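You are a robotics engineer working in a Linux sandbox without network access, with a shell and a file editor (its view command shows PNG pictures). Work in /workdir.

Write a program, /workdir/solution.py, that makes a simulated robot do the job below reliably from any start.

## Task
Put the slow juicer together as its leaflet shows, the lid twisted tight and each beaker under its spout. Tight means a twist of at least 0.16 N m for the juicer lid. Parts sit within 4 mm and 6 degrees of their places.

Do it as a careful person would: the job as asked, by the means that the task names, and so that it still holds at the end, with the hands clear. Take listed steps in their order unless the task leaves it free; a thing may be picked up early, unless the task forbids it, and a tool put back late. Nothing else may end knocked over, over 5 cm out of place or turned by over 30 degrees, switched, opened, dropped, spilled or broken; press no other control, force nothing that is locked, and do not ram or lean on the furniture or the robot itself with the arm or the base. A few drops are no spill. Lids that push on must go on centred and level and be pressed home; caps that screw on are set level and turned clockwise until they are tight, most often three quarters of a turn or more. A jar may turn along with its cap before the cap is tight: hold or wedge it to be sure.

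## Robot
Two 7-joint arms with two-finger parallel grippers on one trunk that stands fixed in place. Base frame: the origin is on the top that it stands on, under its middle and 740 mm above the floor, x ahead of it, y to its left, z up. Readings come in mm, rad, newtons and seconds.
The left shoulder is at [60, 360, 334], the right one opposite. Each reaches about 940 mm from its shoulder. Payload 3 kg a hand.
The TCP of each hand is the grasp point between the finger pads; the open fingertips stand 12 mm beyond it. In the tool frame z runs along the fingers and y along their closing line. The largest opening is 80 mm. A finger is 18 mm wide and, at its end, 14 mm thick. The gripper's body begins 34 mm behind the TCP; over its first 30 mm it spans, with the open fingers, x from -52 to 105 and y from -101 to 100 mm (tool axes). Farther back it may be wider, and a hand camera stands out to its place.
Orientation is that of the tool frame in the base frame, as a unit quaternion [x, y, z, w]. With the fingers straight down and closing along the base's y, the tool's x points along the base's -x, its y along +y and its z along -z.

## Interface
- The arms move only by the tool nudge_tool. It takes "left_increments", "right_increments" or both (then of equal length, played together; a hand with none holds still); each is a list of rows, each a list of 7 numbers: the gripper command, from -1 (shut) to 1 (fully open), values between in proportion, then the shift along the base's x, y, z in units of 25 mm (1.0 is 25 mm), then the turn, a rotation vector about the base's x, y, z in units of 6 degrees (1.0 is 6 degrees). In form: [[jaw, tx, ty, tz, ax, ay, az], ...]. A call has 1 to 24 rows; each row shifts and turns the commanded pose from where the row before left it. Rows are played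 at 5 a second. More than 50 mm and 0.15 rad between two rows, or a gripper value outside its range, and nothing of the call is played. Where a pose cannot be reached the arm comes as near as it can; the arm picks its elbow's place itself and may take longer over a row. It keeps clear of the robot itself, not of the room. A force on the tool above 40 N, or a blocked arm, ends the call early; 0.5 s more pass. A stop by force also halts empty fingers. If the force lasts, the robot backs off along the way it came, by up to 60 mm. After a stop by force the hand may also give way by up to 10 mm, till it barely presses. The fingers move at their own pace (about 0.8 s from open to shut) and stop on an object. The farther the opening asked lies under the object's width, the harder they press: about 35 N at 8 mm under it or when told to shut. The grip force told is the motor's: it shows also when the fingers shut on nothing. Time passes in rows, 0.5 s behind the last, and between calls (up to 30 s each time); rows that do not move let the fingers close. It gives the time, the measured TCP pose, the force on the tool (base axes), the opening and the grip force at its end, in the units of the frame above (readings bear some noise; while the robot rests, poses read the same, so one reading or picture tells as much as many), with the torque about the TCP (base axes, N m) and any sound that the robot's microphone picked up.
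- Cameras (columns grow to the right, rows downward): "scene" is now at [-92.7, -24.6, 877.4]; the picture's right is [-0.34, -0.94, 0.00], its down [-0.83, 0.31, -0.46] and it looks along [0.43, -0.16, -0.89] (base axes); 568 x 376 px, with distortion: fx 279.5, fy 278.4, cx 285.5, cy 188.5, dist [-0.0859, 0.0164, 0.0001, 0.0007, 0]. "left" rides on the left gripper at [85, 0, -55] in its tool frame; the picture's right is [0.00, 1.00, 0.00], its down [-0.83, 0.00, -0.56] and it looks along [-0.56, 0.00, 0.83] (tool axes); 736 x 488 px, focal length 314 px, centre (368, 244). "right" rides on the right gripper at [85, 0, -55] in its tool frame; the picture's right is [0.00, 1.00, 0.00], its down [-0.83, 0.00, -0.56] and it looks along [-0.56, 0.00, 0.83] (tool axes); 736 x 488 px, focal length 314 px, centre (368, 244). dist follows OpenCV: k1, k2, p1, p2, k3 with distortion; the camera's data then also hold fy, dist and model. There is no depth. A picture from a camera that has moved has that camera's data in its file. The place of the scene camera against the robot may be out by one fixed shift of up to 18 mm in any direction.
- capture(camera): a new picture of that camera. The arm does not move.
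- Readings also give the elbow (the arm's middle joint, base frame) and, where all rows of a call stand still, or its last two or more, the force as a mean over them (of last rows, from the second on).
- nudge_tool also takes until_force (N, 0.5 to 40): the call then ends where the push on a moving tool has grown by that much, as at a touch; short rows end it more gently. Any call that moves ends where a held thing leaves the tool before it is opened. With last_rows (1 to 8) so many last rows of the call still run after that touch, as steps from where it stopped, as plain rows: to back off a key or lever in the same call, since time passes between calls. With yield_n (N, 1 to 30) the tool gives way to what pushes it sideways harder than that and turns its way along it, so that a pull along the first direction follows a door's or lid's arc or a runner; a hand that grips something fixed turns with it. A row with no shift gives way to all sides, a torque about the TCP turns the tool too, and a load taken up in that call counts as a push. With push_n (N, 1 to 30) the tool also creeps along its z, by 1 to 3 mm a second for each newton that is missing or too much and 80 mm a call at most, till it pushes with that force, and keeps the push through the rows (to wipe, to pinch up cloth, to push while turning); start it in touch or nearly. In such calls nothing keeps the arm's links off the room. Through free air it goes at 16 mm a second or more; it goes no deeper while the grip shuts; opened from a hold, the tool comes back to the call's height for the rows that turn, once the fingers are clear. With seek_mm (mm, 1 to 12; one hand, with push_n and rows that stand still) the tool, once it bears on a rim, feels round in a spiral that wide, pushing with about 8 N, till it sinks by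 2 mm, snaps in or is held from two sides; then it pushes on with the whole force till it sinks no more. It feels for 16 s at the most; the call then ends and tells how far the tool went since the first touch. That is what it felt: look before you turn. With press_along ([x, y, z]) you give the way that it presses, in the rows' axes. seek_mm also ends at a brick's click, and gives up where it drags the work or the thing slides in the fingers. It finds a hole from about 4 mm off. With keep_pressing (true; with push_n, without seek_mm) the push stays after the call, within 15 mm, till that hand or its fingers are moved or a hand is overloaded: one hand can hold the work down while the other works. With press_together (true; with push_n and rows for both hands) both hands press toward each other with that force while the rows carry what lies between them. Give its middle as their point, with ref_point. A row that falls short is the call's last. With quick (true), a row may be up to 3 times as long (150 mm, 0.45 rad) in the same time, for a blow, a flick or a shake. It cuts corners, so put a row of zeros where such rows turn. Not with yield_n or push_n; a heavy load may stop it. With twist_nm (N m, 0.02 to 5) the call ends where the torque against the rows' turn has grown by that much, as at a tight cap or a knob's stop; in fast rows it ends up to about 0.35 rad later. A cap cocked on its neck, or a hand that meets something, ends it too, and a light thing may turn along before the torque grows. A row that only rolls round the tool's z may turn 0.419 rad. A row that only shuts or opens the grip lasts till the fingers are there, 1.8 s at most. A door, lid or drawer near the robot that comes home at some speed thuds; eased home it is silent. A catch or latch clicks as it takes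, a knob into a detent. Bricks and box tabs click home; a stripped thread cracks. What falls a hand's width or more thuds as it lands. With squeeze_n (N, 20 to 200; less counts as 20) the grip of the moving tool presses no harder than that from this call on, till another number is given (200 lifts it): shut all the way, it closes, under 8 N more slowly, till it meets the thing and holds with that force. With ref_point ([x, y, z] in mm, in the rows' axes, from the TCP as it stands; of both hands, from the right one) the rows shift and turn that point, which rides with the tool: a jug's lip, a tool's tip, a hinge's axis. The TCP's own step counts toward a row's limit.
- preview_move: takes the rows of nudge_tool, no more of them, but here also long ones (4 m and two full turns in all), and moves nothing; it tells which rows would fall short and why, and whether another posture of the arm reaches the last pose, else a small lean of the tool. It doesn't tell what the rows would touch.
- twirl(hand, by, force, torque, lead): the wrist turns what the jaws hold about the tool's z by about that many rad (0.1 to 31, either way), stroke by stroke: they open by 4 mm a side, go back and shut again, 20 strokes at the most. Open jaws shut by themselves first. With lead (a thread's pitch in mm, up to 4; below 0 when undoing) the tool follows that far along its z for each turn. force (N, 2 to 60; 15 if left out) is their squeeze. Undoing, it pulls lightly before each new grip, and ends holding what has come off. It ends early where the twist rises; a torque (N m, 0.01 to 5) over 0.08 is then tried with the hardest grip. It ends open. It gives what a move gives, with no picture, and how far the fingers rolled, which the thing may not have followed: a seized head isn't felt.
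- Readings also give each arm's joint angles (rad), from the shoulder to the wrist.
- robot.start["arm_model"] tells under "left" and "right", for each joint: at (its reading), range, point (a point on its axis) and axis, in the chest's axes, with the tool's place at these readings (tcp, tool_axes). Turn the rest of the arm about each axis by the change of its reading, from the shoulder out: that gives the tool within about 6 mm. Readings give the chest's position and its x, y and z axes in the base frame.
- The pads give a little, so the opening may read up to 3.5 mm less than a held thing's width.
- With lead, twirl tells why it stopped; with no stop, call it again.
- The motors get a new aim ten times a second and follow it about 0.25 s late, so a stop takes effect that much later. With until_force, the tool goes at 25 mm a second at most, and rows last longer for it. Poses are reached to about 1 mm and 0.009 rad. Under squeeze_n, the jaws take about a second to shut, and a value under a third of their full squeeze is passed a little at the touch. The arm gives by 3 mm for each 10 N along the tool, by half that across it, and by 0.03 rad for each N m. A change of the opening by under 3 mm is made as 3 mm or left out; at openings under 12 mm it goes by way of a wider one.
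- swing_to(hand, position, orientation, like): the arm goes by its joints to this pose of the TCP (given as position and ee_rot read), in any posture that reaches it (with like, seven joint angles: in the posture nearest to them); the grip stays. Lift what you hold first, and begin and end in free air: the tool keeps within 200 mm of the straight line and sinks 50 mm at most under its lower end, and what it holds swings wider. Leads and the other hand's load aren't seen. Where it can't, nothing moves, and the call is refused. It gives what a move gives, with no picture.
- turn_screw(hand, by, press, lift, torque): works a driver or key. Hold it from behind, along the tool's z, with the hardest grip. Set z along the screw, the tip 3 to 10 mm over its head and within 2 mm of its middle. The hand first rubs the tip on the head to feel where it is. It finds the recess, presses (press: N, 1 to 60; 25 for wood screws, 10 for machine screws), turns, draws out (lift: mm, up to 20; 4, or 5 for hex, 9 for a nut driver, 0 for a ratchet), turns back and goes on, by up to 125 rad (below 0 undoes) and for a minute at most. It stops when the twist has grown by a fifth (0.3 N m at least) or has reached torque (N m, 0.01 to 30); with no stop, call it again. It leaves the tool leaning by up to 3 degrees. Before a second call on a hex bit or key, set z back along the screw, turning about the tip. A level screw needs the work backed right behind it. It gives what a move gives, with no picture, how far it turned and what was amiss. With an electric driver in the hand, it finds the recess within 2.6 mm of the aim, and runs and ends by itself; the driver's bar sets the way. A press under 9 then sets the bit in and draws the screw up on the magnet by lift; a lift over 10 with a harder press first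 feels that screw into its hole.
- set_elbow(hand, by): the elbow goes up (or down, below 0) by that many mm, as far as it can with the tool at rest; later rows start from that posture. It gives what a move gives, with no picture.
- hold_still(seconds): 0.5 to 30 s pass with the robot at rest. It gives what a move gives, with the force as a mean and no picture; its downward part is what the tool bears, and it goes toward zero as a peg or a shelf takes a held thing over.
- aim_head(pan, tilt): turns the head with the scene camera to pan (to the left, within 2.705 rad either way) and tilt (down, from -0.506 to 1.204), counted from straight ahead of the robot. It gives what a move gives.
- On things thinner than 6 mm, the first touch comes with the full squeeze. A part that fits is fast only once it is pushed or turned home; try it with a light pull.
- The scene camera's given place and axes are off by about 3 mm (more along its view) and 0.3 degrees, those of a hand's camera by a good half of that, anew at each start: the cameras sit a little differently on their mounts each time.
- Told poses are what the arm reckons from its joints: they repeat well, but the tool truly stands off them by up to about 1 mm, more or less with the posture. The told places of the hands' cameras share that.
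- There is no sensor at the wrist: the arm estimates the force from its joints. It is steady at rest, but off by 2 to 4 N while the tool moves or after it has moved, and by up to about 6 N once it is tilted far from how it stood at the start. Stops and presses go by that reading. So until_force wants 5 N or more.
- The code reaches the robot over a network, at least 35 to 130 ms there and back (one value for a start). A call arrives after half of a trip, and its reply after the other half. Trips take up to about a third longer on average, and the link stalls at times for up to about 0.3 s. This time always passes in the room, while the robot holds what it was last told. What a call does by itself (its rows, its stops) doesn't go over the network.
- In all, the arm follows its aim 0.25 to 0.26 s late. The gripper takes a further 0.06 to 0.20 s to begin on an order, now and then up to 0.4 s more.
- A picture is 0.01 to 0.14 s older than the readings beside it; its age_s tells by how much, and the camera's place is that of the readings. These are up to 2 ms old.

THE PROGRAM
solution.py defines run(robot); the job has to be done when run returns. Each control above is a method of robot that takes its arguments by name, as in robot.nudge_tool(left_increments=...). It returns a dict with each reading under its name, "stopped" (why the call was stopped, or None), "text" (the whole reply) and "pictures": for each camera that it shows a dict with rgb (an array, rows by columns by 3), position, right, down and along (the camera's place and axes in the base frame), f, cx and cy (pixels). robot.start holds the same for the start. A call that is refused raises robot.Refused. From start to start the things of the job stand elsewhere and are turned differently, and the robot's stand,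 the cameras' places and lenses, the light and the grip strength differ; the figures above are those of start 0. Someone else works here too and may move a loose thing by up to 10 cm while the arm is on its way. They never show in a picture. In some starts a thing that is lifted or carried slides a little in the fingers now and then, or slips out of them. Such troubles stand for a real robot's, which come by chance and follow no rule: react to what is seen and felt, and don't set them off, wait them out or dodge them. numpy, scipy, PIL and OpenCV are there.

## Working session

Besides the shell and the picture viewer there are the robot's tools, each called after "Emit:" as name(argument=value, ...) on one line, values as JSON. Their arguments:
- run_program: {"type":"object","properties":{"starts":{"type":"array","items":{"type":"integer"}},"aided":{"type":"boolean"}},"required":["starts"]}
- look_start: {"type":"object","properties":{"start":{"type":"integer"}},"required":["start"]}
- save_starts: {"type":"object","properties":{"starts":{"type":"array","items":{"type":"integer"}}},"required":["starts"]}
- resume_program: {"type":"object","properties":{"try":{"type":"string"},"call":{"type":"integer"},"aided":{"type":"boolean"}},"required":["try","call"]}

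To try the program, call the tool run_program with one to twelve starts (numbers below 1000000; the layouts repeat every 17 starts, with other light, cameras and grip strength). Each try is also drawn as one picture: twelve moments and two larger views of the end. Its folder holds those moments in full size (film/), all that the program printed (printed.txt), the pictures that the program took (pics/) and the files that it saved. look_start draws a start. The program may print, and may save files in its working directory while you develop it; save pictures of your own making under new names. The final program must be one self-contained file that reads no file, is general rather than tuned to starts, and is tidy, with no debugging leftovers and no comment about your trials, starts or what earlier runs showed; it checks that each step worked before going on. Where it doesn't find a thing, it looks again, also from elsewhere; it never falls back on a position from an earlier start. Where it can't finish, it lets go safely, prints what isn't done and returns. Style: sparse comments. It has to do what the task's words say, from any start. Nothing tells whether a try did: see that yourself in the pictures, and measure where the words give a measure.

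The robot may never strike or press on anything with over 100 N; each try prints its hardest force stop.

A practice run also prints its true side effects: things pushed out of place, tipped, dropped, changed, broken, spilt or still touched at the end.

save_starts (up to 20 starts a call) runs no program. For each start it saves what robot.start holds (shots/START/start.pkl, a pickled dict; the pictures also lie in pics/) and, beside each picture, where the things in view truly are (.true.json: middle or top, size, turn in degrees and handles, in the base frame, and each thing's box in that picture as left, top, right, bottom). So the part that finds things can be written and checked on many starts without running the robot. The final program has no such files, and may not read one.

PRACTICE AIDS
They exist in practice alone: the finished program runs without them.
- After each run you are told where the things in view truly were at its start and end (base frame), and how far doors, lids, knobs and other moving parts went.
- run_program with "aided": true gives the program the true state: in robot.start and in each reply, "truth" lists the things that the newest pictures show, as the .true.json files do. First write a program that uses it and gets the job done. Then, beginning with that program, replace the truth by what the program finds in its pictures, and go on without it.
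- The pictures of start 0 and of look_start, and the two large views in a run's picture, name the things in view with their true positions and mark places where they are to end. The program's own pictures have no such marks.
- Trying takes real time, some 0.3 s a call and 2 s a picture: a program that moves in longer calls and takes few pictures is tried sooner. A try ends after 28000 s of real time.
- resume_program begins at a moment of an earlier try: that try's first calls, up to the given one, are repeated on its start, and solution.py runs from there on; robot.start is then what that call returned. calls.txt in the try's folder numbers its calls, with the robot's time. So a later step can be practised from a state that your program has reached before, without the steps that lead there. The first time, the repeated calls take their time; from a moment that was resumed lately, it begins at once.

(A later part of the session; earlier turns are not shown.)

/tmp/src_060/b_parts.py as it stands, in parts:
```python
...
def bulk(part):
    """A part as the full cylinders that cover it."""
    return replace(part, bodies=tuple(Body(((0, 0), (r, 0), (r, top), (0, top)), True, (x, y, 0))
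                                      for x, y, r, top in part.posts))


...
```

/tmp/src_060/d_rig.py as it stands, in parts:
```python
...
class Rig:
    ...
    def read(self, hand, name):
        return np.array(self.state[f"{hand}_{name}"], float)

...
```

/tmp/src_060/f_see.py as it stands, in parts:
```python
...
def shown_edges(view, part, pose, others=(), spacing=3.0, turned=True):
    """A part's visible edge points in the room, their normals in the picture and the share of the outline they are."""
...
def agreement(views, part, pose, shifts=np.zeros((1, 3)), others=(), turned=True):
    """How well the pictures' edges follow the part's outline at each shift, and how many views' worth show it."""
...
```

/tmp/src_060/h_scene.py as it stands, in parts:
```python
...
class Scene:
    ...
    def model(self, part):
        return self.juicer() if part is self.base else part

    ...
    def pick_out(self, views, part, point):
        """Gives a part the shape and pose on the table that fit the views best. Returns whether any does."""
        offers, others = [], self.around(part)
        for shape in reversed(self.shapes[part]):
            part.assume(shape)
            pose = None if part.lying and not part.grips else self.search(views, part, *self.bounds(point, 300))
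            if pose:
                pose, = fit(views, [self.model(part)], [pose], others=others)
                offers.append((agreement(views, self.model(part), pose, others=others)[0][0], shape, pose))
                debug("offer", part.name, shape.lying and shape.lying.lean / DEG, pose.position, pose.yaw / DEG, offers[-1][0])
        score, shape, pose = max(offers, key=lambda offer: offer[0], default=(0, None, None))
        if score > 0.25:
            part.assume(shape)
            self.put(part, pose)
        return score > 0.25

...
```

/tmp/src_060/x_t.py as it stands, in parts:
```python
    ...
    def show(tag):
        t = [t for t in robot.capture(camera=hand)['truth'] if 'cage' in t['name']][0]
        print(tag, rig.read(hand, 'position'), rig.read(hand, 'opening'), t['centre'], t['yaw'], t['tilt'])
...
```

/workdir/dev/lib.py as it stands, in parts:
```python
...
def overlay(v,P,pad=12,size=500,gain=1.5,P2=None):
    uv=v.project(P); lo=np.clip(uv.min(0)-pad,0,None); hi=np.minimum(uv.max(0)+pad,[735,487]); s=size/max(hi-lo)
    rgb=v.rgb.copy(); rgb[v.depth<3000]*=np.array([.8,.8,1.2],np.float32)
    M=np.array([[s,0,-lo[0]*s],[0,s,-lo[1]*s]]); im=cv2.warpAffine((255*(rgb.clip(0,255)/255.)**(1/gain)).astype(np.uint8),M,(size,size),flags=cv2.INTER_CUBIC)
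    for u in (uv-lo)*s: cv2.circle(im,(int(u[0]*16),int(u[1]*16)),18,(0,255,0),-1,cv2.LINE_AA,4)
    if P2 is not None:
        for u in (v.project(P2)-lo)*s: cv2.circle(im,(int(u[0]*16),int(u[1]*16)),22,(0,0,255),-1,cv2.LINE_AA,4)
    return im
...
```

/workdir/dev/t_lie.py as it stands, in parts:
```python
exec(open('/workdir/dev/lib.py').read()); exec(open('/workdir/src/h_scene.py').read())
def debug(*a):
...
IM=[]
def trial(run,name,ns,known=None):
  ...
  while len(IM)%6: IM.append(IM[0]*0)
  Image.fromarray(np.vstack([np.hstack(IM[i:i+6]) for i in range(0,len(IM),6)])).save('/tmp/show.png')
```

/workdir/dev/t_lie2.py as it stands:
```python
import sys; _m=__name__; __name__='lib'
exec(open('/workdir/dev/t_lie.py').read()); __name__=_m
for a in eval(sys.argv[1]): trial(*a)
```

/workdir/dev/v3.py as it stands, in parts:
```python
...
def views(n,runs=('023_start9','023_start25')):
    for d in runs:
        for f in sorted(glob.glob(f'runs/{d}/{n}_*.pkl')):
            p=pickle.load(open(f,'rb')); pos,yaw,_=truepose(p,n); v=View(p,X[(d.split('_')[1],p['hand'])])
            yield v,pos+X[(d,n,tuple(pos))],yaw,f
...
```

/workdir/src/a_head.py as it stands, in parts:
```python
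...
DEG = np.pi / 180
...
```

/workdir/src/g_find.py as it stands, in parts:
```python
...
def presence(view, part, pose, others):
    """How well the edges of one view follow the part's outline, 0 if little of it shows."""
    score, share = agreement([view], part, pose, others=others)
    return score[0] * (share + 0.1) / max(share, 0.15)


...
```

Emit:
run_program(starts=[45,50,51,52,53,54,55,56,57,58], aided=true)

```text
start 45: the program ran to its end; ended at 966 s after 717 calls; force stops 0; side effects: none; picture: runs/063_start45/film.png
truly, at the start (base frame, mm): juicer base middle [269.0, -146.0, 67.0], turned 173.0 degrees; juice beaker middle [318.0, 35.0, 38.0], turned -176.0 degrees; foam strainer middle [296.0, 242.0, 12.0], turned 62.0 degrees; pulp beaker middle [372.0, 353.0, 40.0], turned 58.0 degrees; shaft seal middle [99.0, 243.0, 5.0], turned -14.0 degrees; wiper cage middle [156.0, 62.0, 29.0], turned 57.0 degrees; pusher middle [384.0, -555.0, 41.0], turned -22.0 degrees; sieve cone middle [235.0, -340.0, 35.0], turned 108.0 degrees; auger middle [277.0, -498.0, 37.0], turned -153.0 degrees; juicing bowl middle [440.0, 90.0, 25.0], turned -90.0 degrees; hopper middle [368.0, -696.0, 18.0], turned 172.0 degrees; juicer lid middle [585.0, -401.0, 46.0], turned 68.0 degrees; juicer leaflet middle [630.0, 10.0, 133.0], turned -89.0 degrees
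truly, at the end (base frame, mm): juicer base middle [269.0, -146.0, 67.0], turned 173.0 degrees; juice beaker middle [168.0, -134.0, 45.0], turned -31.0 degrees; foam strainer middle [168.0, -135.0, 79.0], turned -95.0 degrees; pulp beaker middle [370.0, -158.0, 47.0], turned 67.0 degrees; wiper cage middle [269.0, -148.0, 133.0], turned -10.0 degrees; pusher middle [270.0, -147.0, 231.0], turned -59.0 degrees; sieve cone middle [269.0, -146.0, 139.0], turned 159.0 degrees; auger middle [269.0, -146.0, 151.0], turned 114.0 degrees; juicing bowl middle [269.0, -154.0, 125.0], turned 172.0 degrees; hopper middle [269.0, -146.0, 234.0], turned -53.0 degrees; juicer lid middle [270.0, -146.0, 186.0], turned 0.0 degrees
seal: the fingers did not get hold of it
the juicer is assembled

start 50: the program ran to its end; ended at 843 s after 673 calls; force stops 0; side effects: none; picture: runs/063_start50/film.png
truly, at the start (base frame, mm): juicer base middle [423.0, -76.0, 67.0], turned -94.0 degrees; juice beaker middle [255.0, 364.0, 38.0], turned 57.0 degrees; foam strainer middle [70.0, 227.0, 12.0], turned 15.0 degrees; pulp beaker middle [388.0, 442.0, 40.0], turned -26.0 degrees; shaft seal middle [185.0, -112.0, 5.0], turned 10.0 degrees; wiper cage middle [190.0, 156.0, 29.0], turned -106.0 degrees; pusher middle [208.0, -308.0, 41.0], turned 22.0 degrees; sieve cone middle [179.0, -9.0, 35.0], turned -169.0 degrees; auger middle [320.0, -308.0, 37.0], turned 156.0 degrees; juicing bowl middle [407.0, 217.0, 25.0], turned -93.0 degrees; juicer lid middle [467.0, -374.0, 46.0], turned 17.0 degrees; juicer leaflet middle [636.0, 185.0, 133.0], turned -90.0 degrees
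truly, at the end (base frame, mm): juicer base middle [423.0, -76.0, 67.0], turned -94.0 degrees; juice beaker middle [416.0, -178.0, 45.0], turned -6.0 degrees; foam strainer middle [416.0, -177.0, 79.0], turned -60.0 degrees; pulp beaker middle [428.0, 26.0, 47.0], turned -106.0 degrees; shaft seal middle [423.0, -75.0, 109.0], turned 156.0 degrees; wiper cage middle [424.0, -75.0, 133.0], turned -95.0 degrees; pusher middle [423.0, -75.0, 231.0], turned 93.0 degrees; sieve cone middle [422.0, -74.0, 139.0], turned -144.0 degrees; auger middle [423.0, -76.0, 151.0], turned 146.0 degrees; juicing bowl middle [431.0, -75.0, 125.0], turned -95.0 degrees; hopper middle [423.0, -74.0, 234.0], turned -37.0 degrees; juicer lid middle [423.0, -74.0, 186.0], turned 26.0 degrees
the juicer is assembled

start 51: the program ran to its end; ended at 1011 s after 715 calls; force stops 0; side effects: none; picture: runs/063_start51/film.png
truly, at the start (base frame, mm): juicer base middle [359.0, -185.0, 67.0], turned -90.0 degrees; juice beaker middle [476.0, 270.0, 38.0], turned -67.0 degrees; foam strainer middle [169.0, 264.0, 12.0], turned -3.0 degrees; pulp beaker middle [323.0, 280.0, 40.0], turned 107.0 degrees; shaft seal middle [107.0, -72.0, 5.0], turned 42.0 degrees; wiper cage middle [210.0, 137.0, 29.0], turned -166.0 degrees; sieve cone middle [165.0, -249.0, 35.0], turned -173.0 degrees; juicing bowl middle [383.0, 113.0, 25.0], turned -85.0 degrees; hopper middle [607.0, -465.0, 18.0], turned 50.0 degrees; juicer lid middle [437.0, -428.0, 46.0], turned 122.0 degrees; juicer leaflet middle [636.0, 85.0, 133.0], turned -90.0 degrees
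truly, at the end (base frame, mm): juicer base middle [359.0, -185.0, 67.0], turned -90.0 degrees; juice beaker middle [361.0, -287.0, 45.0], turned 40.0 degrees; foam strainer middle [361.0, -288.0, 79.0], turned -158.0 degrees; pulp beaker middle [358.0, -84.0, 47.0], turned -165.0 degrees; shaft seal middle [359.0, -185.0, 109.0], turned 59.0 degrees; wiper cage middle [358.0, -184.0, 133.0], turned 90.0 degrees; pusher middle [358.0, -184.0, 231.0], turned 40.0 degrees; sieve cone middle [358.0, -185.0, 139.0], turned -128.0 degrees; auger middle [359.0, -185.0, 151.0], turned 89.0 degrees; juicing bowl middle [366.0, -184.0, 125.0], turned -91.0 degrees; hopper middle [358.0, -185.0, 234.0], turned 109.0 degrees; juicer lid middle [358.0, -184.0, 186.0], turned 136.0 degrees
bowl: it has been moved
the juicer is assembled

start 52: the program ran to its end; ended at 1177 s after 850 calls; force stops 0; side effects: none; picture: runs/063_start52/film.png
truly, at the start (base frame, mm): juicer base middle [336.0, 35.0, 67.0], turned -177.0 degrees; juice beaker middle [460.0, 499.0, 38.0], turned -50.0 degrees; foam strainer middle [264.0, 245.0, 12.0], turned 75.0 degrees; pulp beaker middle [215.0, 583.0, 40.0], turned -58.0 degrees; shaft seal middle [124.0, 174.0, 5.0], turned -101.0 degrees; pusher middle [385.0, -345.0, 41.0], turned -126.0 degrees; sieve cone middle [256.0, -202.0, 35.0], turned 150.0 degrees; auger middle [292.0, -328.0, 37.0], turned 6.0 degrees; juicing bowl middle [405.0, 254.0, 25.0], turned -85.0 degrees; hopper middle [526.0, -327.0, 18.0], turned -26.0 degrees; juicer lid middle [502.0, -180.0, 46.0], turned -92.0 degrees; juicer leaflet middle [625.0, 322.0, 133.0], turned -88.0 degrees
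truly, at the end (base frame, mm): juicer base middle [336.0, 35.0, 67.0], turned -177.0 degrees; juice beaker middle [233.0, 33.0, 45.0], turned -105.0 degrees; foam strainer middle [233.0, 33.0, 79.0], turned -57.0 degrees; pulp beaker middle [437.0, 40.0, 47.0], turned -101.0 degrees; wiper cage middle [337.0, 34.0, 133.0], turned -178.0 degrees; pusher middle [337.0, 34.0, 231.0], turned 109.0 degrees; sieve cone middle [337.0, 36.0, 139.0], turned -163.0 degrees; auger middle [336.0, 35.0, 151.0], turned -58.0 degrees; juicing bowl middle [338.0, 27.0, 125.0], turned -179.0 degrees; hopper middle [337.0, 34.0, 234.0], turned 9.0 degrees; juicer lid middle [337.0, 35.0, 186.0], turned -152.0 degrees
juice: it slipped out of the fingers
cage: the left arm stopped in row 8 (left hand): the held thing left the tool; the commanded pose is now the measured one
cage: it slipped out of the fingers
auger: the left arm stopped in row 3 (left hand): the held thing left the tool; the commanded pose is now the measured one
auger: it slipped out of the fingers
pusher: the left arm stopped in row 3 (left hand): the held thing left the tool; the commanded pose is now the measured one
pusher: it slipped out of the fingers
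pusher: the arm found no way to it
the juicer is assembled

start 53: the program ran to its end; ended at 929 s after 700 calls; force stops 0; side effects: none; picture: runs/063_start53/film.png
truly, at the start (base frame, mm): juicer base middle [459.0, -40.0, 67.0], turned 6.0 degrees; juice beaker middle [415.0, 419.0, 38.0], turned -35.0 degrees; foam strainer middle [373.0, 517.0, 12.0], turned -100.0 degrees; pulp beaker middle [263.0, 415.0, 40.0], turned 73.0 degrees; shaft seal middle [233.0, -9.0, 5.0], turned -20.0 degrees; wiper cage middle [95.0, 192.0, 29.0], turned 27.0 degrees; pusher middle [336.0, -419.0, 41.0], turned 116.0 degrees; sieve cone middle [229.0, -293.0, 35.0], turned -88.0 degrees; auger middle [185.0, -159.0, 37.0], turned 167.0 degrees; juicing bowl middle [413.0, 199.0, 25.0], turned -111.0 degrees; hopper middle [458.0, -464.0, 18.0], turned -12.0 degrees; juicer lid middle [517.0, -274.0, 46.0], turned 125.0 degrees; juicer leaflet middle [636.0, 285.0, 133.0], turned -90.0 degrees
truly, at the end (base frame, mm): juicer base middle [459.0, -40.0, 67.0], turned 6.0 degrees; juice beaker middle [560.0, -27.0, 45.0], turned -179.0 degrees; foam strainer middle [560.0, -27.0, 79.0], turned 89.0 degrees; pulp beaker middle [358.0, -51.0, 47.0], turned -70.0 degrees; shaft seal middle [459.0, -40.0, 109.0], turned -13.0 degrees; wiper cage middle [458.0, -39.0, 133.0], turned 6.0 degrees; pusher middle [458.0, -40.0, 231.0], turned 3.0 degrees; sieve cone middle [457.0, -40.0, 139.0], turned 7.0 degrees; auger middle [459.0, -39.0, 151.0], turned 65.0 degrees; juicing bowl middle [457.0, -32.0, 125.0], turned 5.0 degrees; hopper middle [458.0, -39.0, 234.0], turned -171.0 degrees; juicer lid middle [458.0, -40.0, 186.0], turned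 109.0 degrees
strainer: it slipped out of the fingers
auger: the left arm stopped in row 6 (left hand): the held thing left the tool; the commanded pose is now the measured one
auger: it slipped out of the fingers
lid: it slipped out of the fingers
the juicer is assembled

start 54: the program ran to its end; ended at 951 s after 709 calls; force stops 0; side effects: none; picture: runs/063_start54/film.png
truly, at the start (base frame, mm): juicer base middle [220.0, -98.0, 67.0], turned 175.0 degrees; juice beaker middle [133.0, 184.0, 38.0], turned -74.0 degrees; foam strainer middle [221.0, 432.0, 12.0], turned 141.0 degrees; pulp beaker middle [352.0, 330.0, 40.0], turned 91.0 degrees; shaft seal middle [182.0, 73.0, 5.0], turned 82.0 degrees; wiper cage middle [287.0, 230.0, 29.0], turned -90.0 degrees; pusher middle [384.0, -299.0, 41.0], turned -43.0 degrees; sieve cone middle [491.0, -486.0, 35.0], turned 59.0 degrees; auger middle [195.0, -393.0, 37.0], turned -59.0 degrees; juicing bowl middle [437.0, 167.0, 25.0], turned -87.0 degrees; hopper middle [314.0, -484.0, 18.0], turned 147.0 degrees; juicer lid middle [566.0, -187.0, 46.0], turned -130.0 degrees; juicer leaflet middle [629.0, 173.0, 133.0], turned -91.0 degrees
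truly, at the end (base frame, mm): juicer base middle [220.0, -98.0, 67.0], turned 175.0 degrees; juice beaker middle [118.0, -89.0, 45.0], turned -50.0 degrees; foam strainer middle [119.0, -89.0, 79.0], turned -56.0 degrees; pulp beaker middle [321.0, -109.0, 47.0], turned -170.0 degrees; wiper cage middle [219.0, -99.0, 133.0], turned 177.0 degrees; pusher middle [220.0, -100.0, 231.0], turned 56.0 degrees; sieve cone middle [220.0, -99.0, 139.0], turned 128.0 degrees; auger middle [220.0, -98.0, 151.0], turned -67.0 degrees; juicing bowl middle [220.0, -107.0, 125.0], turned 173.0 degrees; hopper middle [220.0, -99.0, 234.0], turned -132.0 degrees; juicer lid middle [221.0, -99.0, 186.0], turned 149.0 degrees
the juicer is assembled

start 55: the program ran to its end; ended at 637 s after 405 calls; force stops 0; side effects: none; picture: runs/063_start55/film.png
truly, at the start (base frame, mm): juicer base middle [409.0, -72.0, 67.0], turned -97.0 degrees; juice beaker middle [462.0, 340.0, 38.0], turned 77.0 degrees; foam strainer middle [310.0, 442.0, 12.0], turned 172.0 degrees; pulp beaker middle [378.0, 330.0, 40.0], turned -90.0 degrees; shaft seal middle [272.0, 352.0, 5.0], turned -11.0 degrees; wiper cage middle [187.0, 203.0, 29.0], turned 67.0 degrees; pusher middle [302.0, -318.0, 41.0], turned 175.0 degrees; sieve cone middle [216.0, -100.0, 35.0], turned 64.0 degrees; auger middle [301.0, -399.0, 37.0], turned -106.0 degrees; juicing bowl middle [393.0, 207.0, 25.0], turned 176.0 degrees; hopper middle [474.0, -546.0, 18.0], turned -109.0 degrees; juicer lid middle [430.0, -332.0, 46.0], turned 106.0 degrees; juicer leaflet middle [636.0, 185.0, 133.0], turned -90.0 degrees
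truly, at the end (base frame, mm): juicer base middle [453.0, -102.0, 67.0], turned -93.0 degrees; juice beaker middle [678.0, -173.0, 28.0], turned -166.0 degrees; foam strainer middle [310.0, 442.0, 12.0], turned 172.0 degrees; pulp beaker middle [378.0, 330.0, 40.0], turned -90.0 degrees; shaft seal middle [272.0, 352.0, 5.0], turned -11.0 degrees; wiper cage middle [187.0, 203.0, 29.0], turned 67.0 degrees; pusher middle [302.0, -318.0, 41.0], turned 175.0 degrees; sieve cone middle [216.0, -100.0, 35.0], turned 64.0 degrees; auger middle [301.0, -399.0, 37.0], turned -106.0 degrees; juicing bowl middle [390.0, 206.0, 25.0], turned 176.0 degrees; hopper middle [474.0, -546.0, 18.0], turned -109.0 degrees; juicer lid middle [430.0, -332.0, 46.0], turned 106.0 degrees
juice: it slipped out of the fingers
juice: it slipped out of the fingers
juice: it slipped out of the fingers
stopped: the juice could not be put in its place
not in place: juice, pulp, strainer, bowl, seal, cage, sieve, auger, lid, hopper, pusher

start 56: the program ran to its end; ended at 866 s after 656 calls; force stops 0; side effects: none; picture: runs/063_start56/film.png
truly, at the start (base frame, mm): juicer base middle [209.0, 66.0, 67.0], turned 92.0 degrees; juice beaker middle [445.0, 549.0, 38.0], turned 173.0 degrees; foam strainer middle [443.0, 188.0, 12.0], turned 83.0 degrees; pulp beaker middle [256.0, 574.0, 40.0], turned 10.0 degrees; shaft seal middle [527.0, -16.0, 5.0], turned 169.0 degrees; wiper cage middle [220.0, 322.0, 29.0], turned -96.0 degrees; pusher middle [518.0, -246.0, 41.0], turned -9.0 degrees; sieve cone middle [334.0, -194.0, 35.0], turned -108.0 degrees; auger middle [625.0, 29.0, 37.0], turned 108.0 degrees; juicing bowl middle [432.0, 367.0, 25.0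], turned -86.0 degrees; hopper middle [356.0, -384.0, 18.0], turned -98.0 degrees; juicer lid middle [402.0, 54.0, 46.0], turned -170.0 degrees; juicer leaflet middle [624.0, 312.0, 133.0], turned -90.0 degrees
truly, at the end (base frame, mm): juicer base middle [209.0, 66.0, 67.0], turned 92.0 degrees; juice beaker middle [204.0, 167.0, 45.0], turned -109.0 degrees; foam strainer middle [204.0, 168.0, 79.0], turned -50.0 degrees; pulp beaker middle [212.0, -35.0, 47.0], turned -123.0 degrees; shaft seal middle [209.0, 67.0, 109.0], turned -66.0 degrees; wiper cage middle [210.0, 69.0, 133.0], turned -85.0 degrees; pusher middle [209.0, 66.0, 231.0], turned 38.0 degrees; sieve cone middle [209.0, 68.0, 139.0], turned -15.0 degrees; auger middle [209.0, 66.0, 151.0], turned 91.0 degrees; juicing bowl middle [201.0, 67.0, 125.0], turned 93.0 degrees; hopper middle [209.0, 67.0, 234.0], turned 121.0 degrees; juicer lid middle [209.0, 67.0, 186.0], turned 103.0 degrees
the juicer is assembled

start 57: the program ran to its end; ended at 996 s after 726 calls; force stops 0; side effects: none; picture: runs/063_start57/film.png
truly, at the start (base frame, mm): juicer base middle [373.0, -220.0, 67.0], turned 6.0 degrees; juice beaker middle [437.0, 345.0, 38.0], turned -5.0 degrees; foam strainer middle [307.0, 211.0, 12.0], turned -123.0 degrees; pulp beaker middle [282.0, 328.0, 40.0], turned 109.0 degrees; shaft seal middle [96.0, 233.0, 5.0], turned 3.0 degrees; wiper cage middle [238.0, 43.0, 29.0], turned -75.0 degrees; sieve cone middle [300.0, -443.0, 35.0], turned 22.0 degrees; juicing bowl middle [444.0, 82.0, 25.0], turned -95.0 degrees; hopper middle [417.0, -587.0, 18.0], turned 150.0 degrees; juicer lid middle [503.0, -446.0, 46.0], turned -1.0 degrees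; juicer leaflet middle [636.0, 85.0, 133.0], turned -90.0 degrees
truly, at the end (base frame, mm): juicer base middle [373.0, -220.0, 67.0], turned 6.0 degrees; juice beaker middle [476.0, -209.0, 45.0], turned -118.0 degrees; foam strainer middle [475.0, -209.0, 79.0], turned -108.0 degrees; pulp beaker middle [272.0, -231.0, 47.0], turned 146.0 degrees; shaft seal middle [373.0, -220.0, 109.0], turned 82.0 degrees; wiper cage middle [373.0, -218.0, 133.0], turned 6.0 degrees; pusher middle [373.0, -220.0, 231.0], turned -172.0 degrees; sieve cone middle [373.0, -219.0, 139.0], turned 13.0 degrees; auger middle [373.0, -220.0, 151.0], turned -171.0 degrees; juicing bowl middle [371.0, -212.0, 125.0], turned 5.0 degrees; hopper middle [373.0, -220.0, 234.0], turned -159.0 degrees; juicer lid middle [372.0, -220.0, 186.0], turned -10.0 degrees
strainer: it has been moved
strainer: it has been moved
the juicer is assembled

start 58: the program ran to its end; ended at 831 s after 665 calls; force stops 0; side effects: none; picture: runs/063_start58/film.png
truly, at the start (base frame, mm): juicer base middle [351.0, -156.0, 67.0], turned -92.0 degrees; juice beaker middle [465.0, 317.0, 38.0], turned 160.0 degrees; foam strainer middle [212.0, 38.0, 12.0], turned 175.0 degrees; pulp beaker middle [312.0, 317.0, 40.0], turned 153.0 degrees; shaft seal middle [208.0, -79.0, 5.0], turned 8.0 degrees; wiper cage middle [135.0, 160.0, 29.0], turned -1.0 degrees; pusher middle [145.0, -255.0, 41.0], turned -129.0 degrees; auger middle [365.0, -459.0, 37.0], turned -130.0 degrees; juicing bowl middle [416.0, 129.0, 25.0], turned 3.0 degrees; hopper middle [444.0, -562.0, 18.0], turned -99.0 degrees; juicer lid middle [539.0, -276.0, 46.0], turned 102.0 degrees; juicer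 leaflet middle [636.0, 85.0, 133.0], turned -90.0 degrees
truly, at the end (base frame, mm): juicer base middle [351.0, -156.0, 67.0], turned -92.0 degrees; juice beaker middle [346.0, -259.0, 45.0], turned -97.0 degrees; foam strainer middle [346.0, -259.0, 79.0], turned 7.0 degrees; pulp beaker middle [355.0, -55.0, 47.0], turned -106.0 degrees; shaft seal middle [350.0, -156.0, 109.0], turned -56.0 degrees; wiper cage middle [351.0, -157.0, 133.0], turned -93.0 degrees; pusher middle [350.0, -156.0, 231.0], turned -131.0 degrees; sieve cone middle [349.0, -155.0, 139.0], turned 51.0 degrees; auger middle [351.0, -156.0, 151.0], turned -95.0 degrees; juicing bowl middle [359.0, -155.0, 125.0], turned -94.0 degrees; hopper middle [351.0, -155.0, 234.0], turned -114.0 degrees; juicer lid middle [351.0, -155.0, 186.0], turned 24.0 degrees
the juicer is assembled
```

```bash
cd /workdir && cp -r src /tmp/src_063 && grep -v -E " stays | stands | calibrated | survey |^posture" runs/063_start55/debug.txt | cut -c1-200 | head -120
```

```text
  11 spot base err [0.5 0.  0. ] yaw -0.2 0.82
  12 spot base err [ 0.2 -1.3  0. ] yaw -0.25 0.81
  13 spot base err [-1.3 -0.4  0. ] yaw -0.93 0.8
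MOVED base [407.7 -72.4   0. ] [ 452.2 -100.4    0. ] 0.83
  14 spot base err [-1.1  1.2  0. ] yaw 0.28 0.83
  15 spot base err [-0.2 -0.2  0. ] yaw 0.09 0.82
  16 spot base err [-0.2 -0.2  0. ] yaw -0.24 0.83
  17 spot base err [-0.4 -0.5  0. ] yaw -0.0 0.8
  18 spot base err [-0.1 -0.8  0. ] yaw -0.3 0.84
PLAN juice left 0 0.0 0.4 [  0.   0. 140.] None 96.7
  19 spot juice err [ 1.2  1.  -0. ] 0.6
  20 spot juice err [1.6 1.2 0. ] 0.54
closed across 58.5 58.8 23.6
STOP nudge_tool {} [[-1.0, 0.0, 0.0, 0.9500006395361583, 0.0, 0.0, 0.0]] stopped in row 4 (left hand): the held thing left the tool; the commanded pose is now the measured one 116.9
SLIP juice 38.4 0.1 [463.4 340.2 125.2] ('truly', array([-455.3,   15.5,  -16. ]), -28.0)
TROUBLE juice it slipped out of the fingers
offer juice 88.0 [489.6 252.6   0. ] -31.05 0.24
offer juice 88.0 [489.3 252.7   0. ] -31.06 0.25
  25 found juice err [ 0.3 -0.3 10. ] yaw 89.94 tilt 89 True
PLAN drag juice left [467.1 266.1  70.4] [ 38.5 -23.2   0. ] 0.43 0.0
  26 spot juice err [ 0.6  0.1 10. ] yaw 89.49 tilt 89 0.31
dragged [-0.3 -0.2 -0.2] [1.2 1.3 0.1]
dragged [-10.4   7.1  -0.5] [3.7 0.  4.8]
dragged [-26.4  15.9  -0.5] [4.3 1.5 6.4]
offer juice 88.0 [455.7 278.8   0. ] -31.57 0.26
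  28 found juice err [ 0.7 -0.2  9. ] yaw 90.43 tilt 88 True
PLAN drag juice left [477.8 265.2  67.7] [-38.3  23.6   0. ] 1.04 0.0
  29 spot juice err [-1.3 -2.3  9. ] yaw 89.87 tilt 88 0.31
dragged [ 0.3 -0.1  0.4] [2.6 2.  1.3]
dragged [ 18.7 -11.   -0.2] [-0.9  3.3  5.2]
offer juice 88.0 [493.  251.9   0. ] -32.73 0.25
  31 found juice err [ 1.  -0.1 10. ] yaw 89.27 tilt 89 True
PLAN juice left 1 0.08 4.44 [  6.8  10.4 140. ] [300.  52.   0.] 209.8
  32 spot juice err [-1.8  0.5 10. ] yaw 89.5 tilt 89 0.28
  33 spot juice err [-1.7  0.9 10. ] yaw 89.45 tilt 89 0.42
closed across 56 56.4 22.8
  35 hold juice err [-1.8  0.9 10.5] yaw 89.99 tilt 89 0.33 [-1.  -1.1  0.5]
  36 hold juice err [-0.3  1.  12.1] yaw 89.63 tilt 88 0.27 [-1.3 -1.4  1.8]
  36 hold juice err [-0.3  1.  12.1] yaw 89.63 tilt 88 0.27 [-1.3 -1.4  1.8]
put down juice 0.38
offer juice 88.0 [300.4  46.8  -0. ] -134.9 0.31
  38 found juice err [ 0.4 -1.2 10. ] yaw 90.1 tilt 88 True
PLAN juice right 0 34.33 2.21 [-25.6 -11.9 140. ] [ 630. -188.    0.] 304.6
  39 spot juice err [ 0.6  0.6 10. ] yaw 89.21 tilt 88 0.31
  40 spot juice err [ 0.6  0.  10. ] yaw 89.67 tilt 88 0.38
closed across 58.5 58.8 23.3
  42 hold juice err [1.6 0.3 9. ] yaw 89.29 tilt 88 lean 0.42 0.27 [ 1.3 -0.1 -0.5]
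  42 hold juice err [1.6 0.3 9. ] yaw 89.29 tilt 88 lean 0.42 0.27 [ 1.3 -0.1 -0.5]
  43 hold juice err [ 0.1  0.3 -1. ] 0.38 [ 1.  -0.6 -0. ]
put down juice -0.44
PLAN juice right 0 0.0 0.68 [  0.   0. 140.] None 392.9
  44 spot juice err [ 0.2 -0.4 -0. ] 0.55
  45 spot juice err [-0.2 -0.5 -0. ] 0.6
closed across 58.5 58.5 23.5
STOP nudge_tool {} [[-1.0, 0.0, 0.0, 0.9499999999999998, 0.0, 0.0, 0.0]] stopped in row 4 (right hand): the held thing left the tool; the commanded pose is now the measured one 410.4
SLIP juice 35.4 0.0 [ 629.2 -189.6  137.1] ('truly', array([ 47. , 214.1, -16. ]), -59.0)
TROUBLE juice it slipped out of the fingers
offer juice 88.0 [ 660.7 -262.2    0. ] -77.75 0.47
  49 found juice err [ 0.7 -0.2  9. ] yaw 78.25 tilt 88 True
PLAN juice right 1 21.18 3.66 [-15.   13.9 140. ] [300.  52.   0.] 415.5
  50 spot juice err [ 1.2 -0.7  9. ] yaw 78.33 tilt 88 0.57
  51 spot juice err [ 1.2 -0.7  9. ] yaw 78.23 tilt 88 0.67
closed across 56 56.1 22.2
STOP nudge_tool {} [[-1.0, 0.0, 0.0, 0.9991376241149894, 0.0, 0.0, 0.0]] stopped in row 4 (right hand): the held thing left the tool; the commanded pose is now the measured one 438.8
SLIP juice 34.0 0.1 [ 646.7 -248.8  139.7] ('truly', array([ 41.4, 243.8, -16. ]), -73.0)
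TROUBLE juice it slipped out of the fingers
offer juice 88.0 [ 695.9 -257.     0. ] -76.64 0.44
  55 found juice err [ 0.9 -1.   9. ] yaw 89.36 tilt 88 True
PLAN drag juice right [ 689.1 -231.9   73.4] [ 10.4 -43.8   0. ] 1.45 -40.0
  56 spot juice err [ 2.1 -0.6  9. ] yaw 89.88 tilt 88 0.55
dragged [ 0.6 -0.4 -0.9] [ 1.7 -0.6  3.6]
dragged [-4.1 13.8 -1.2] [ 2.6 -2.4  3.6]
dragged [-6.4 29.9 -1.4] [ 2.4 -1.5  4.9]
offer juice 180.0 [ 477.2 -212.8   -0. ] 0.0 0.29
offer juice 88.0 [ 686.7 -216.8    0. ] -76.77 0.43
  58 found juice err [ 0.7 -0.8 10. ] yaw 89.23 tilt 89 True
PLAN drag juice right [ 680.  -191.2   73.4] [ 10.3 -43.8   0. ] 1.56 -40.0
  59 spot juice err [ 1.3 -0.4 10. ] yaw 89.1 tilt 89 0.63
dragged [-0.1 -0.1 -0.9] [1.9 0.  3.6]
dragged [-2.7 13.7 -1.3] [-0.1 -3.1  6. ]
dragged [-6.8 29.1 -1.3] [ 0.5 -2.5  6. ]
offer juice 180.0 [ 476.1 -207.     0. ] -0.0 0.27
offer juice 88.0 [ 677.9 -173.4    0. ] -76.53 0.45
offer juice None [ 445.9 -195.9    0. ] 0.0 0.32
  61 found juice err [ 0.9 -0.4 10. ] yaw 89.47 tilt 89 True
PLAN drag juice right [ 684.  -198.7   67.7] [-10.5  43.8   0. ] 4.23 0.0
  62 spot juice err [ 0.4  0.1 10. ] yaw 89.38 tilt 89 0.56
dragged [0.8 0.3 0.2] [-1.  -2.1  4.4]
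dragged [  4.2 -21.7   0.1] [-0.9  1.4  4.9]
offer juice 180.0 [ 475.8 -209.    -0. ] -0.0 0.3
offer juice 88.0 [ 688.6 -216.5   -0. ] -76.83 0.42
offer juice None [ 445. -197.    0.] -0.0 0.31
  64 found juice err [ 0.6 -0.5 10. ] yaw 89.17 tilt 89 True
PLAN drag juice right [ 681.9 -191.4   73.4] [ 10.3 -43.8  -0. ] 1.81 -40.0
  65 spot juice err [ 0.9 -0.6 10. ] yaw 89.16 tilt 89 0.59
dragged [ 0.6 -0.5 -1. ] [-0.8  0.   2.6]
dragged [-3.4 14.4 -1.3] [ 2.5 -3.1  5.3]
dragged [-7.6 28.5 -1.3] [ 3.7 -3.3  6.7]
offer juice 180.0 [ 476.  -207.2    0. ] 0.0 0.29
offer juice 88.0 [ 678.3 -173.5    0. ] -75.91 0.46
offer juice None [ 445.1 -195.3   -0. ] -0.0 0.32
  67 found juice err [ 0.3 -0.5 10. ] yaw 90.09 tilt 89 True
```

View /workdir/runs/063_start55/film.png

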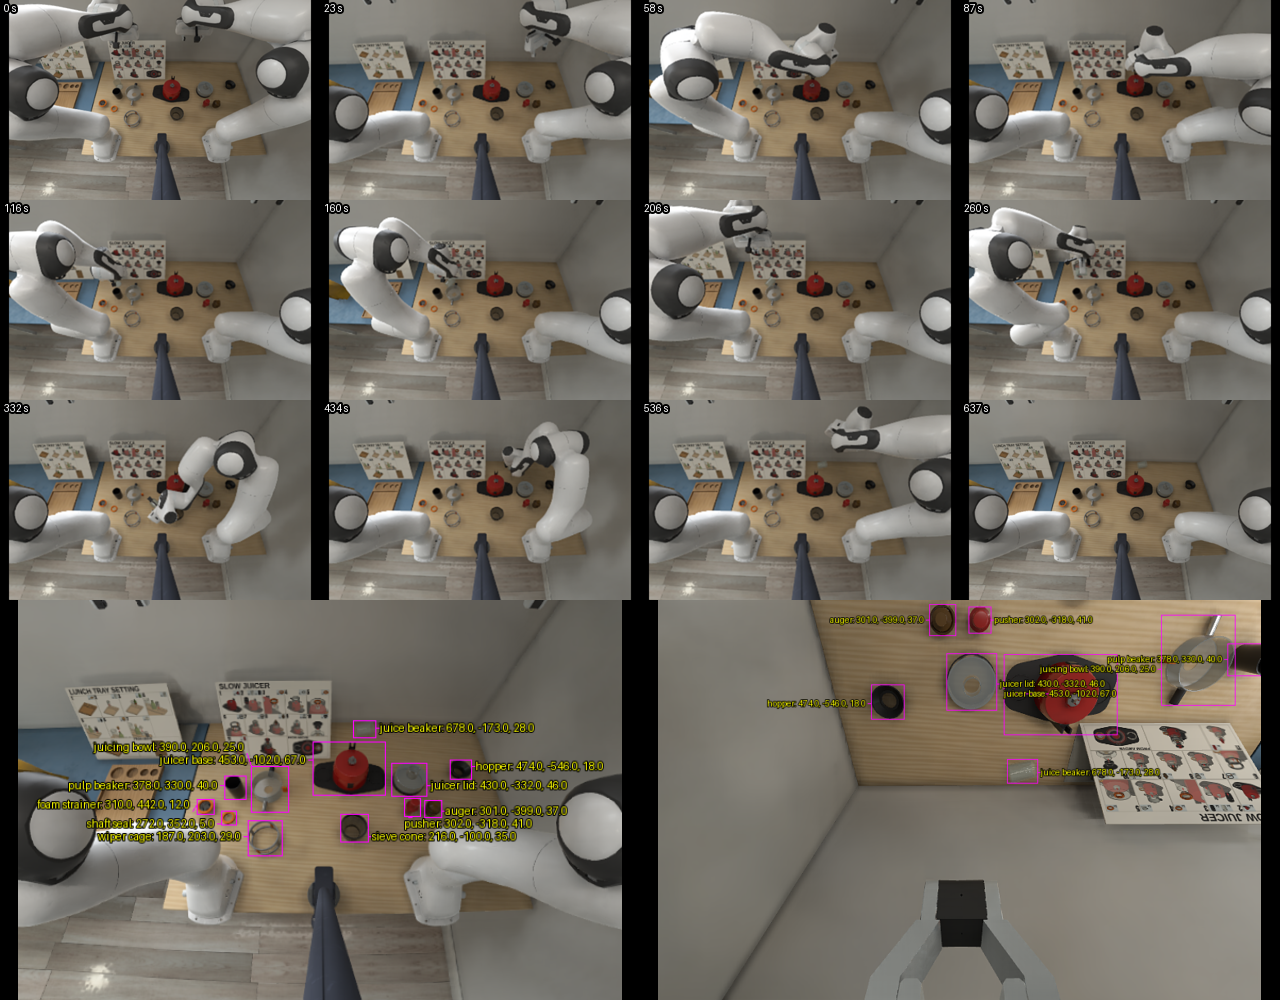

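```bash
cd /workdir && export OMP_NUM_THREADS=1 && grep -h -E "^offer|found " runs/0[456]*/debug.txt | grep -E "juice" | cut -c1-90 | awk '{printf "%s | ", $0} /found/{print ""}' | sed 's/offer juice//g; s/  */ /g' | cut -c1-230 | tail -45
```

```text
 20 found juice err [ 2.2 0.1 -0. ] | 
TROUBLE juice the arm found no way to it | 
TROUBLE juice the arm found no way to it | 
 True [168.6 78.9 0. ] -122.74 0.3 | 26 found juice err [ 0.6 -0.1 9. ] yaw 82.26 tilt 88 True | 
 180.0 [408. 410.7 0. ] 0.0 0.26 | None [410.5 411.2 -0. ] -0.0 0.36 | 24 found juice err [-0.5 0.2 -0. ] False | 
 180.0 [428.3 436.5 -0. ] 0.0 0.28 | None [424.7 436. -0. ] -0.0 0.34 | 30 found juice err [-0.3 0. -0. ] False | 
 88.0 [276.5 -24.5 0. ] -60.83 0.31 | None [268.9 -16.9 -0. ] 0.0 0.27 | 23 found juice err [-0.5 0.5 9. ] yaw -82.83 tilt 88 True | 
 88.0 [225.9 120.5 0. ] -165.33 0.36 | 23 found juice err [-1.1 -0.5 9. ] yaw -92.33 tilt 88 True | 
 88.0 [456.4 -30.4 0. ] -75.33 0.34 | 23 found juice err [ 0.4 -0.4 9. ] yaw -109.33 tilt 88 True | 
 180.0 [ 612.7 -467.9 -0. ] 0.0 0.25 | 88.0 [ 600.1 -466.3 0. ] -14.02 0.4 | 30 found juice err [ 0.1 -1.3 9. ] yaw -104.02 tilt 88 True | 
 88.0 [270.3 194.9 0. ] 60.06 0.35 | None [261.3 187.9 0. ] 0.0 0.22 | 37 found juice err [ 0.3 -1.1 9. ] yaw -104.94 tilt 88 True | 
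 88.0 [ 601.2 -473.5 0. ] -0.85 0.44 | 44 found juice err [ 0.2 -1.5 9. ] yaw 104.15 tilt 88 True | 
 88.0 [270.1 195.5 0. ] 60.63 0.37 | None [261.1 187.3 -0. ] 0.0 0.23 | 51 found juice err [ 1.1 -1.5 9. ] yaw 105.63 tilt 88 True | 
 180.0 [ 613.7 -466.3 -0. ] 0.0 0.27 | 88.0 [ 601.1 -467.1 0. ] -0.17 0.44 | 58 found juice err [ 0.1 -1.1 9. ] yaw 97.83 tilt 88 True | 
 180.0 [-24.6 325.3 -0. ] -0.0 0.23 | 88.0 [271.6 194.1 0. ] 60.01 0.35 | None [262.5 187. 0. ] -0.0 0.24 | 65 found juice err [ 0.6 -1.9 10. ] yaw 95.01 tilt 89 True | 
 88.0 [ 599.9 -466.2 0. ] 0.28 0.43 | 72 found juice err [-0.1 -1.2 10. ] yaw 94.28 tilt 89 True | 
 88.0 [271.3 193.9 0. ] 59.18 0.33 | 79 found juice err [ 1.3 -2.1 9. ] yaw 95.18 tilt 88 True | 
 88.0 [ 599.7 -467.1 0. ] 0.05 0.43 | 86 found juice err [-0.3 -1.1 9. ] yaw 95.05 tilt 88 True | 
 88.0 [267.8 195.9 0. ] 60.02 0.34 | 93 found juice err [ 0.8 -2.1 10. ] yaw 95.02 tilt 89 True | 
 88.0 [ 600.1 -458.9 0. ] 0.6 0.42 | 100 found juice err [ 0.1 -1.9 10. ] yaw 100.6 tilt 88 True | 
 88.0 [269.6 195.7 0. ] 60.27 0.35 | 107 found juice err [ 0.6 -2.3 10. ] yaw 99.27 tilt 88 True | 
 88.0 [342.4 11.4 0. ] -31.56 0.35 | None [333.6 17. 0. ] -0.0 0.22 | 23 found juice err [0.4 0.4 9. ] yaw -94.56 tilt 88 True | 
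 180.0 [ 441.5 -290.6 0. ] 0.0 0.23 | 88.0 [ 605.1 -256.6 -0. ] -134.54 0.39 | 30 found juice err [ 1.1 0.4 10. ] yaw -91.54 tilt 88 True | 
 180.0 [ 440.5 -293.1 0. ] -0.0 0.26 | 88.0 [ 581.7 -279.3 -0. ] -129.38 0.47 | 36 found juice err [ 0.7 0.7 10. ] yaw -91.38 tilt 89 True | 
 88.0 [ 350.8 -285.8 0. ] -96.53 0.42 | 26 found juice err [-0.2 0.2 9. ] yaw -89.53 tilt 88 True | 
 88.0 [240.4 126.9 -0. ] -1.25 0.37 | 33 found juice err [-0.6 -1.1 10. ] yaw -90.25 tilt 88 True | 
 88.0 [283.2 32.6 0. ] -152.55 0.36 | 23 found juice err [ 0.2 -1.4 10. ] yaw -98.55 tilt 88 True | 
 88.0 [ 353.8 -147.8 0. ] -119.56 0.42 | 23 found juice err [ 0.8 0.2 10. ] yaw 89.44 tilt 89 True | 
 88.0 [ 372.6 -115.4 0. ] -119.59 0.39 | None [ 364.1 -124.7 0. ] -0.0 0.23 | 26 found juice err [ 0.6 0.6 10. ] yaw 89.41 tilt 89 True | 
 88.0 [ 352.1 -151.6 0. ] -119.0 0.35 | 29 found juice err [ 1.1 1.4 10. ] yaw 90.0 tilt 89 True | 
 88.0 [295.4 33.4 0. ] -58.8 0.41 | 23 found juice err [-0.6 0.4 9. ] yaw 88.2 tilt 88 True | 
 88.0 [255.6 96.5 0. ] -57.0 0.34 | 26 found juice err [-0.4 0.5 10. ] yaw 89.0 tilt 89 True | 
 88.0 [237. 130. 0.] -58.36 0.35 | 29 found juice err [-1. -0. 9.] yaw 86.64 tilt 88 True | 
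 88.0 [413.8 412.9 0. ] -117.44 0.34 | None [418.4 422.5 0. ] -0.0 0.24 | 24 found juice err [-0.2 0.9 9. ] yaw -88.44 tilt 88 True | 
 88.0 [489.6 252.6 0. ] -31.05 0.24 | 88.0 [489.3 252.7 0. ] -31.06 0.25 | 25 found juice err [ 0.3 -0.3 10. ] yaw 89.94 tilt 89 True | 
 88.0 [455.7 278.8 0. ] -31.57 0.26 | 28 found juice err [ 0.7 -0.2 9. ] yaw 90.43 tilt 88 True | 
 88.0 [493. 251.9 0. ] -32.73 0.25 | 31 found juice err [ 1. -0.1 10. ] yaw 89.27 tilt 89 True | 
 88.0 [300.4 46.8 -0. ] -134.9 0.31 | 38 found juice err [ 0.4 -1.2 10. ] yaw 90.1 tilt 88 True | 
 88.0 [ 660.7 -262.2 0. ] -77.75 0.47 | 49 found juice err [ 0.7 -0.2 9. ] yaw 78.25 tilt 88 True | 
 88.0 [ 695.9 -257. 0. ] -76.64 0.44 | 55 found juice err [ 0.9 -1. 9. ] yaw 89.36 tilt 88 True | 
 180.0 [ 477.2 -212.8 -0. ] 0.0 0.29 | 88.0 [ 686.7 -216.8 0. ] -76.77 0.43 | 58 found juice err [ 0.7 -0.8 10. ] yaw 89.23 tilt 89 True | 
 180.0 [ 476.1 -207. 0. ] -0.0 0.27 | 88.0 [ 677.9 -173.4 0. ] -76.53 0.45 | None [ 445.9 -195.9 0. ] 0.0 0.32 | 61 found juice err [ 0.9 -0.4 10. ] yaw 89.47 tilt 89 True | 
 180.0 [ 475.8 -209. -0. ] -0.0 0.3 | 88.0 [ 688.6 -216.5 -0. ] -76.83 0.42 | None [ 445. -197. 0.] -0.0 0.31 | 64 found juice err [ 0.6 -0.5 10. ] yaw 89.17 tilt 89 True | 
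 180.0 [ 476. -207.2 0. ] 0.0 0.29 | 88.0 [ 678.3 -173.5 0. ] -75.91 0.46 | None [ 445.1 -195.3 -0. ] -0.0 0.32 | 67 found juice err [ 0.3 -0.5 10. ] yaw 90.09 tilt 89 True | 
```

```bash
cd /workdir && export OMP_NUM_THREADS=1 && cat > /tmp/t.py <<'EOF'
import sys; _m=__name__; __name__='lib'
exec(open('/workdir/dev/t_lie.py').read()); __name__=_m
src=open('/workdir/src/h_scene.py').read()
src=src.replace("pose.yaw / DEG, offers[-1][0])","pose.yaw / DEG, offers[-1][0], agreement(views, self.model(part), pose, others=[bulk(o) for o in self.parts.values() if o.pose and o is not part]), [round(float(presence(v,part,pose,others)),2) for v in views]); IM.extend(overlay(v,shown_edges(v,part,pose,spacing=7)[0],size=250) for v in views[:2])")
exec(src)
trial('063_start55','juice',(60,61))
trial('063_start55','juice',(23,24))
from PIL import Image
while len(IM)%6: IM.append(IM[0]*0)
Image.fromarray(np.vstack([np.hstack(IM[i:i+6]) for i in range(0,len(IM),6)])).save('/tmp/show.png')
EOF
python /tmp/t.py
```

```text
Traceback (most recent call last):
  File "/tmp/t.py", line 6, in <module>
    trial('063_start55','juice',(60,61))
    ~~~~~^^^^^^^^^^^^^^^^^^^^^^^^^^^^^^^
  File "<string>", line 7, in trial
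  File "<string>", line 78, in runlenses
KeyError: 'left'
```

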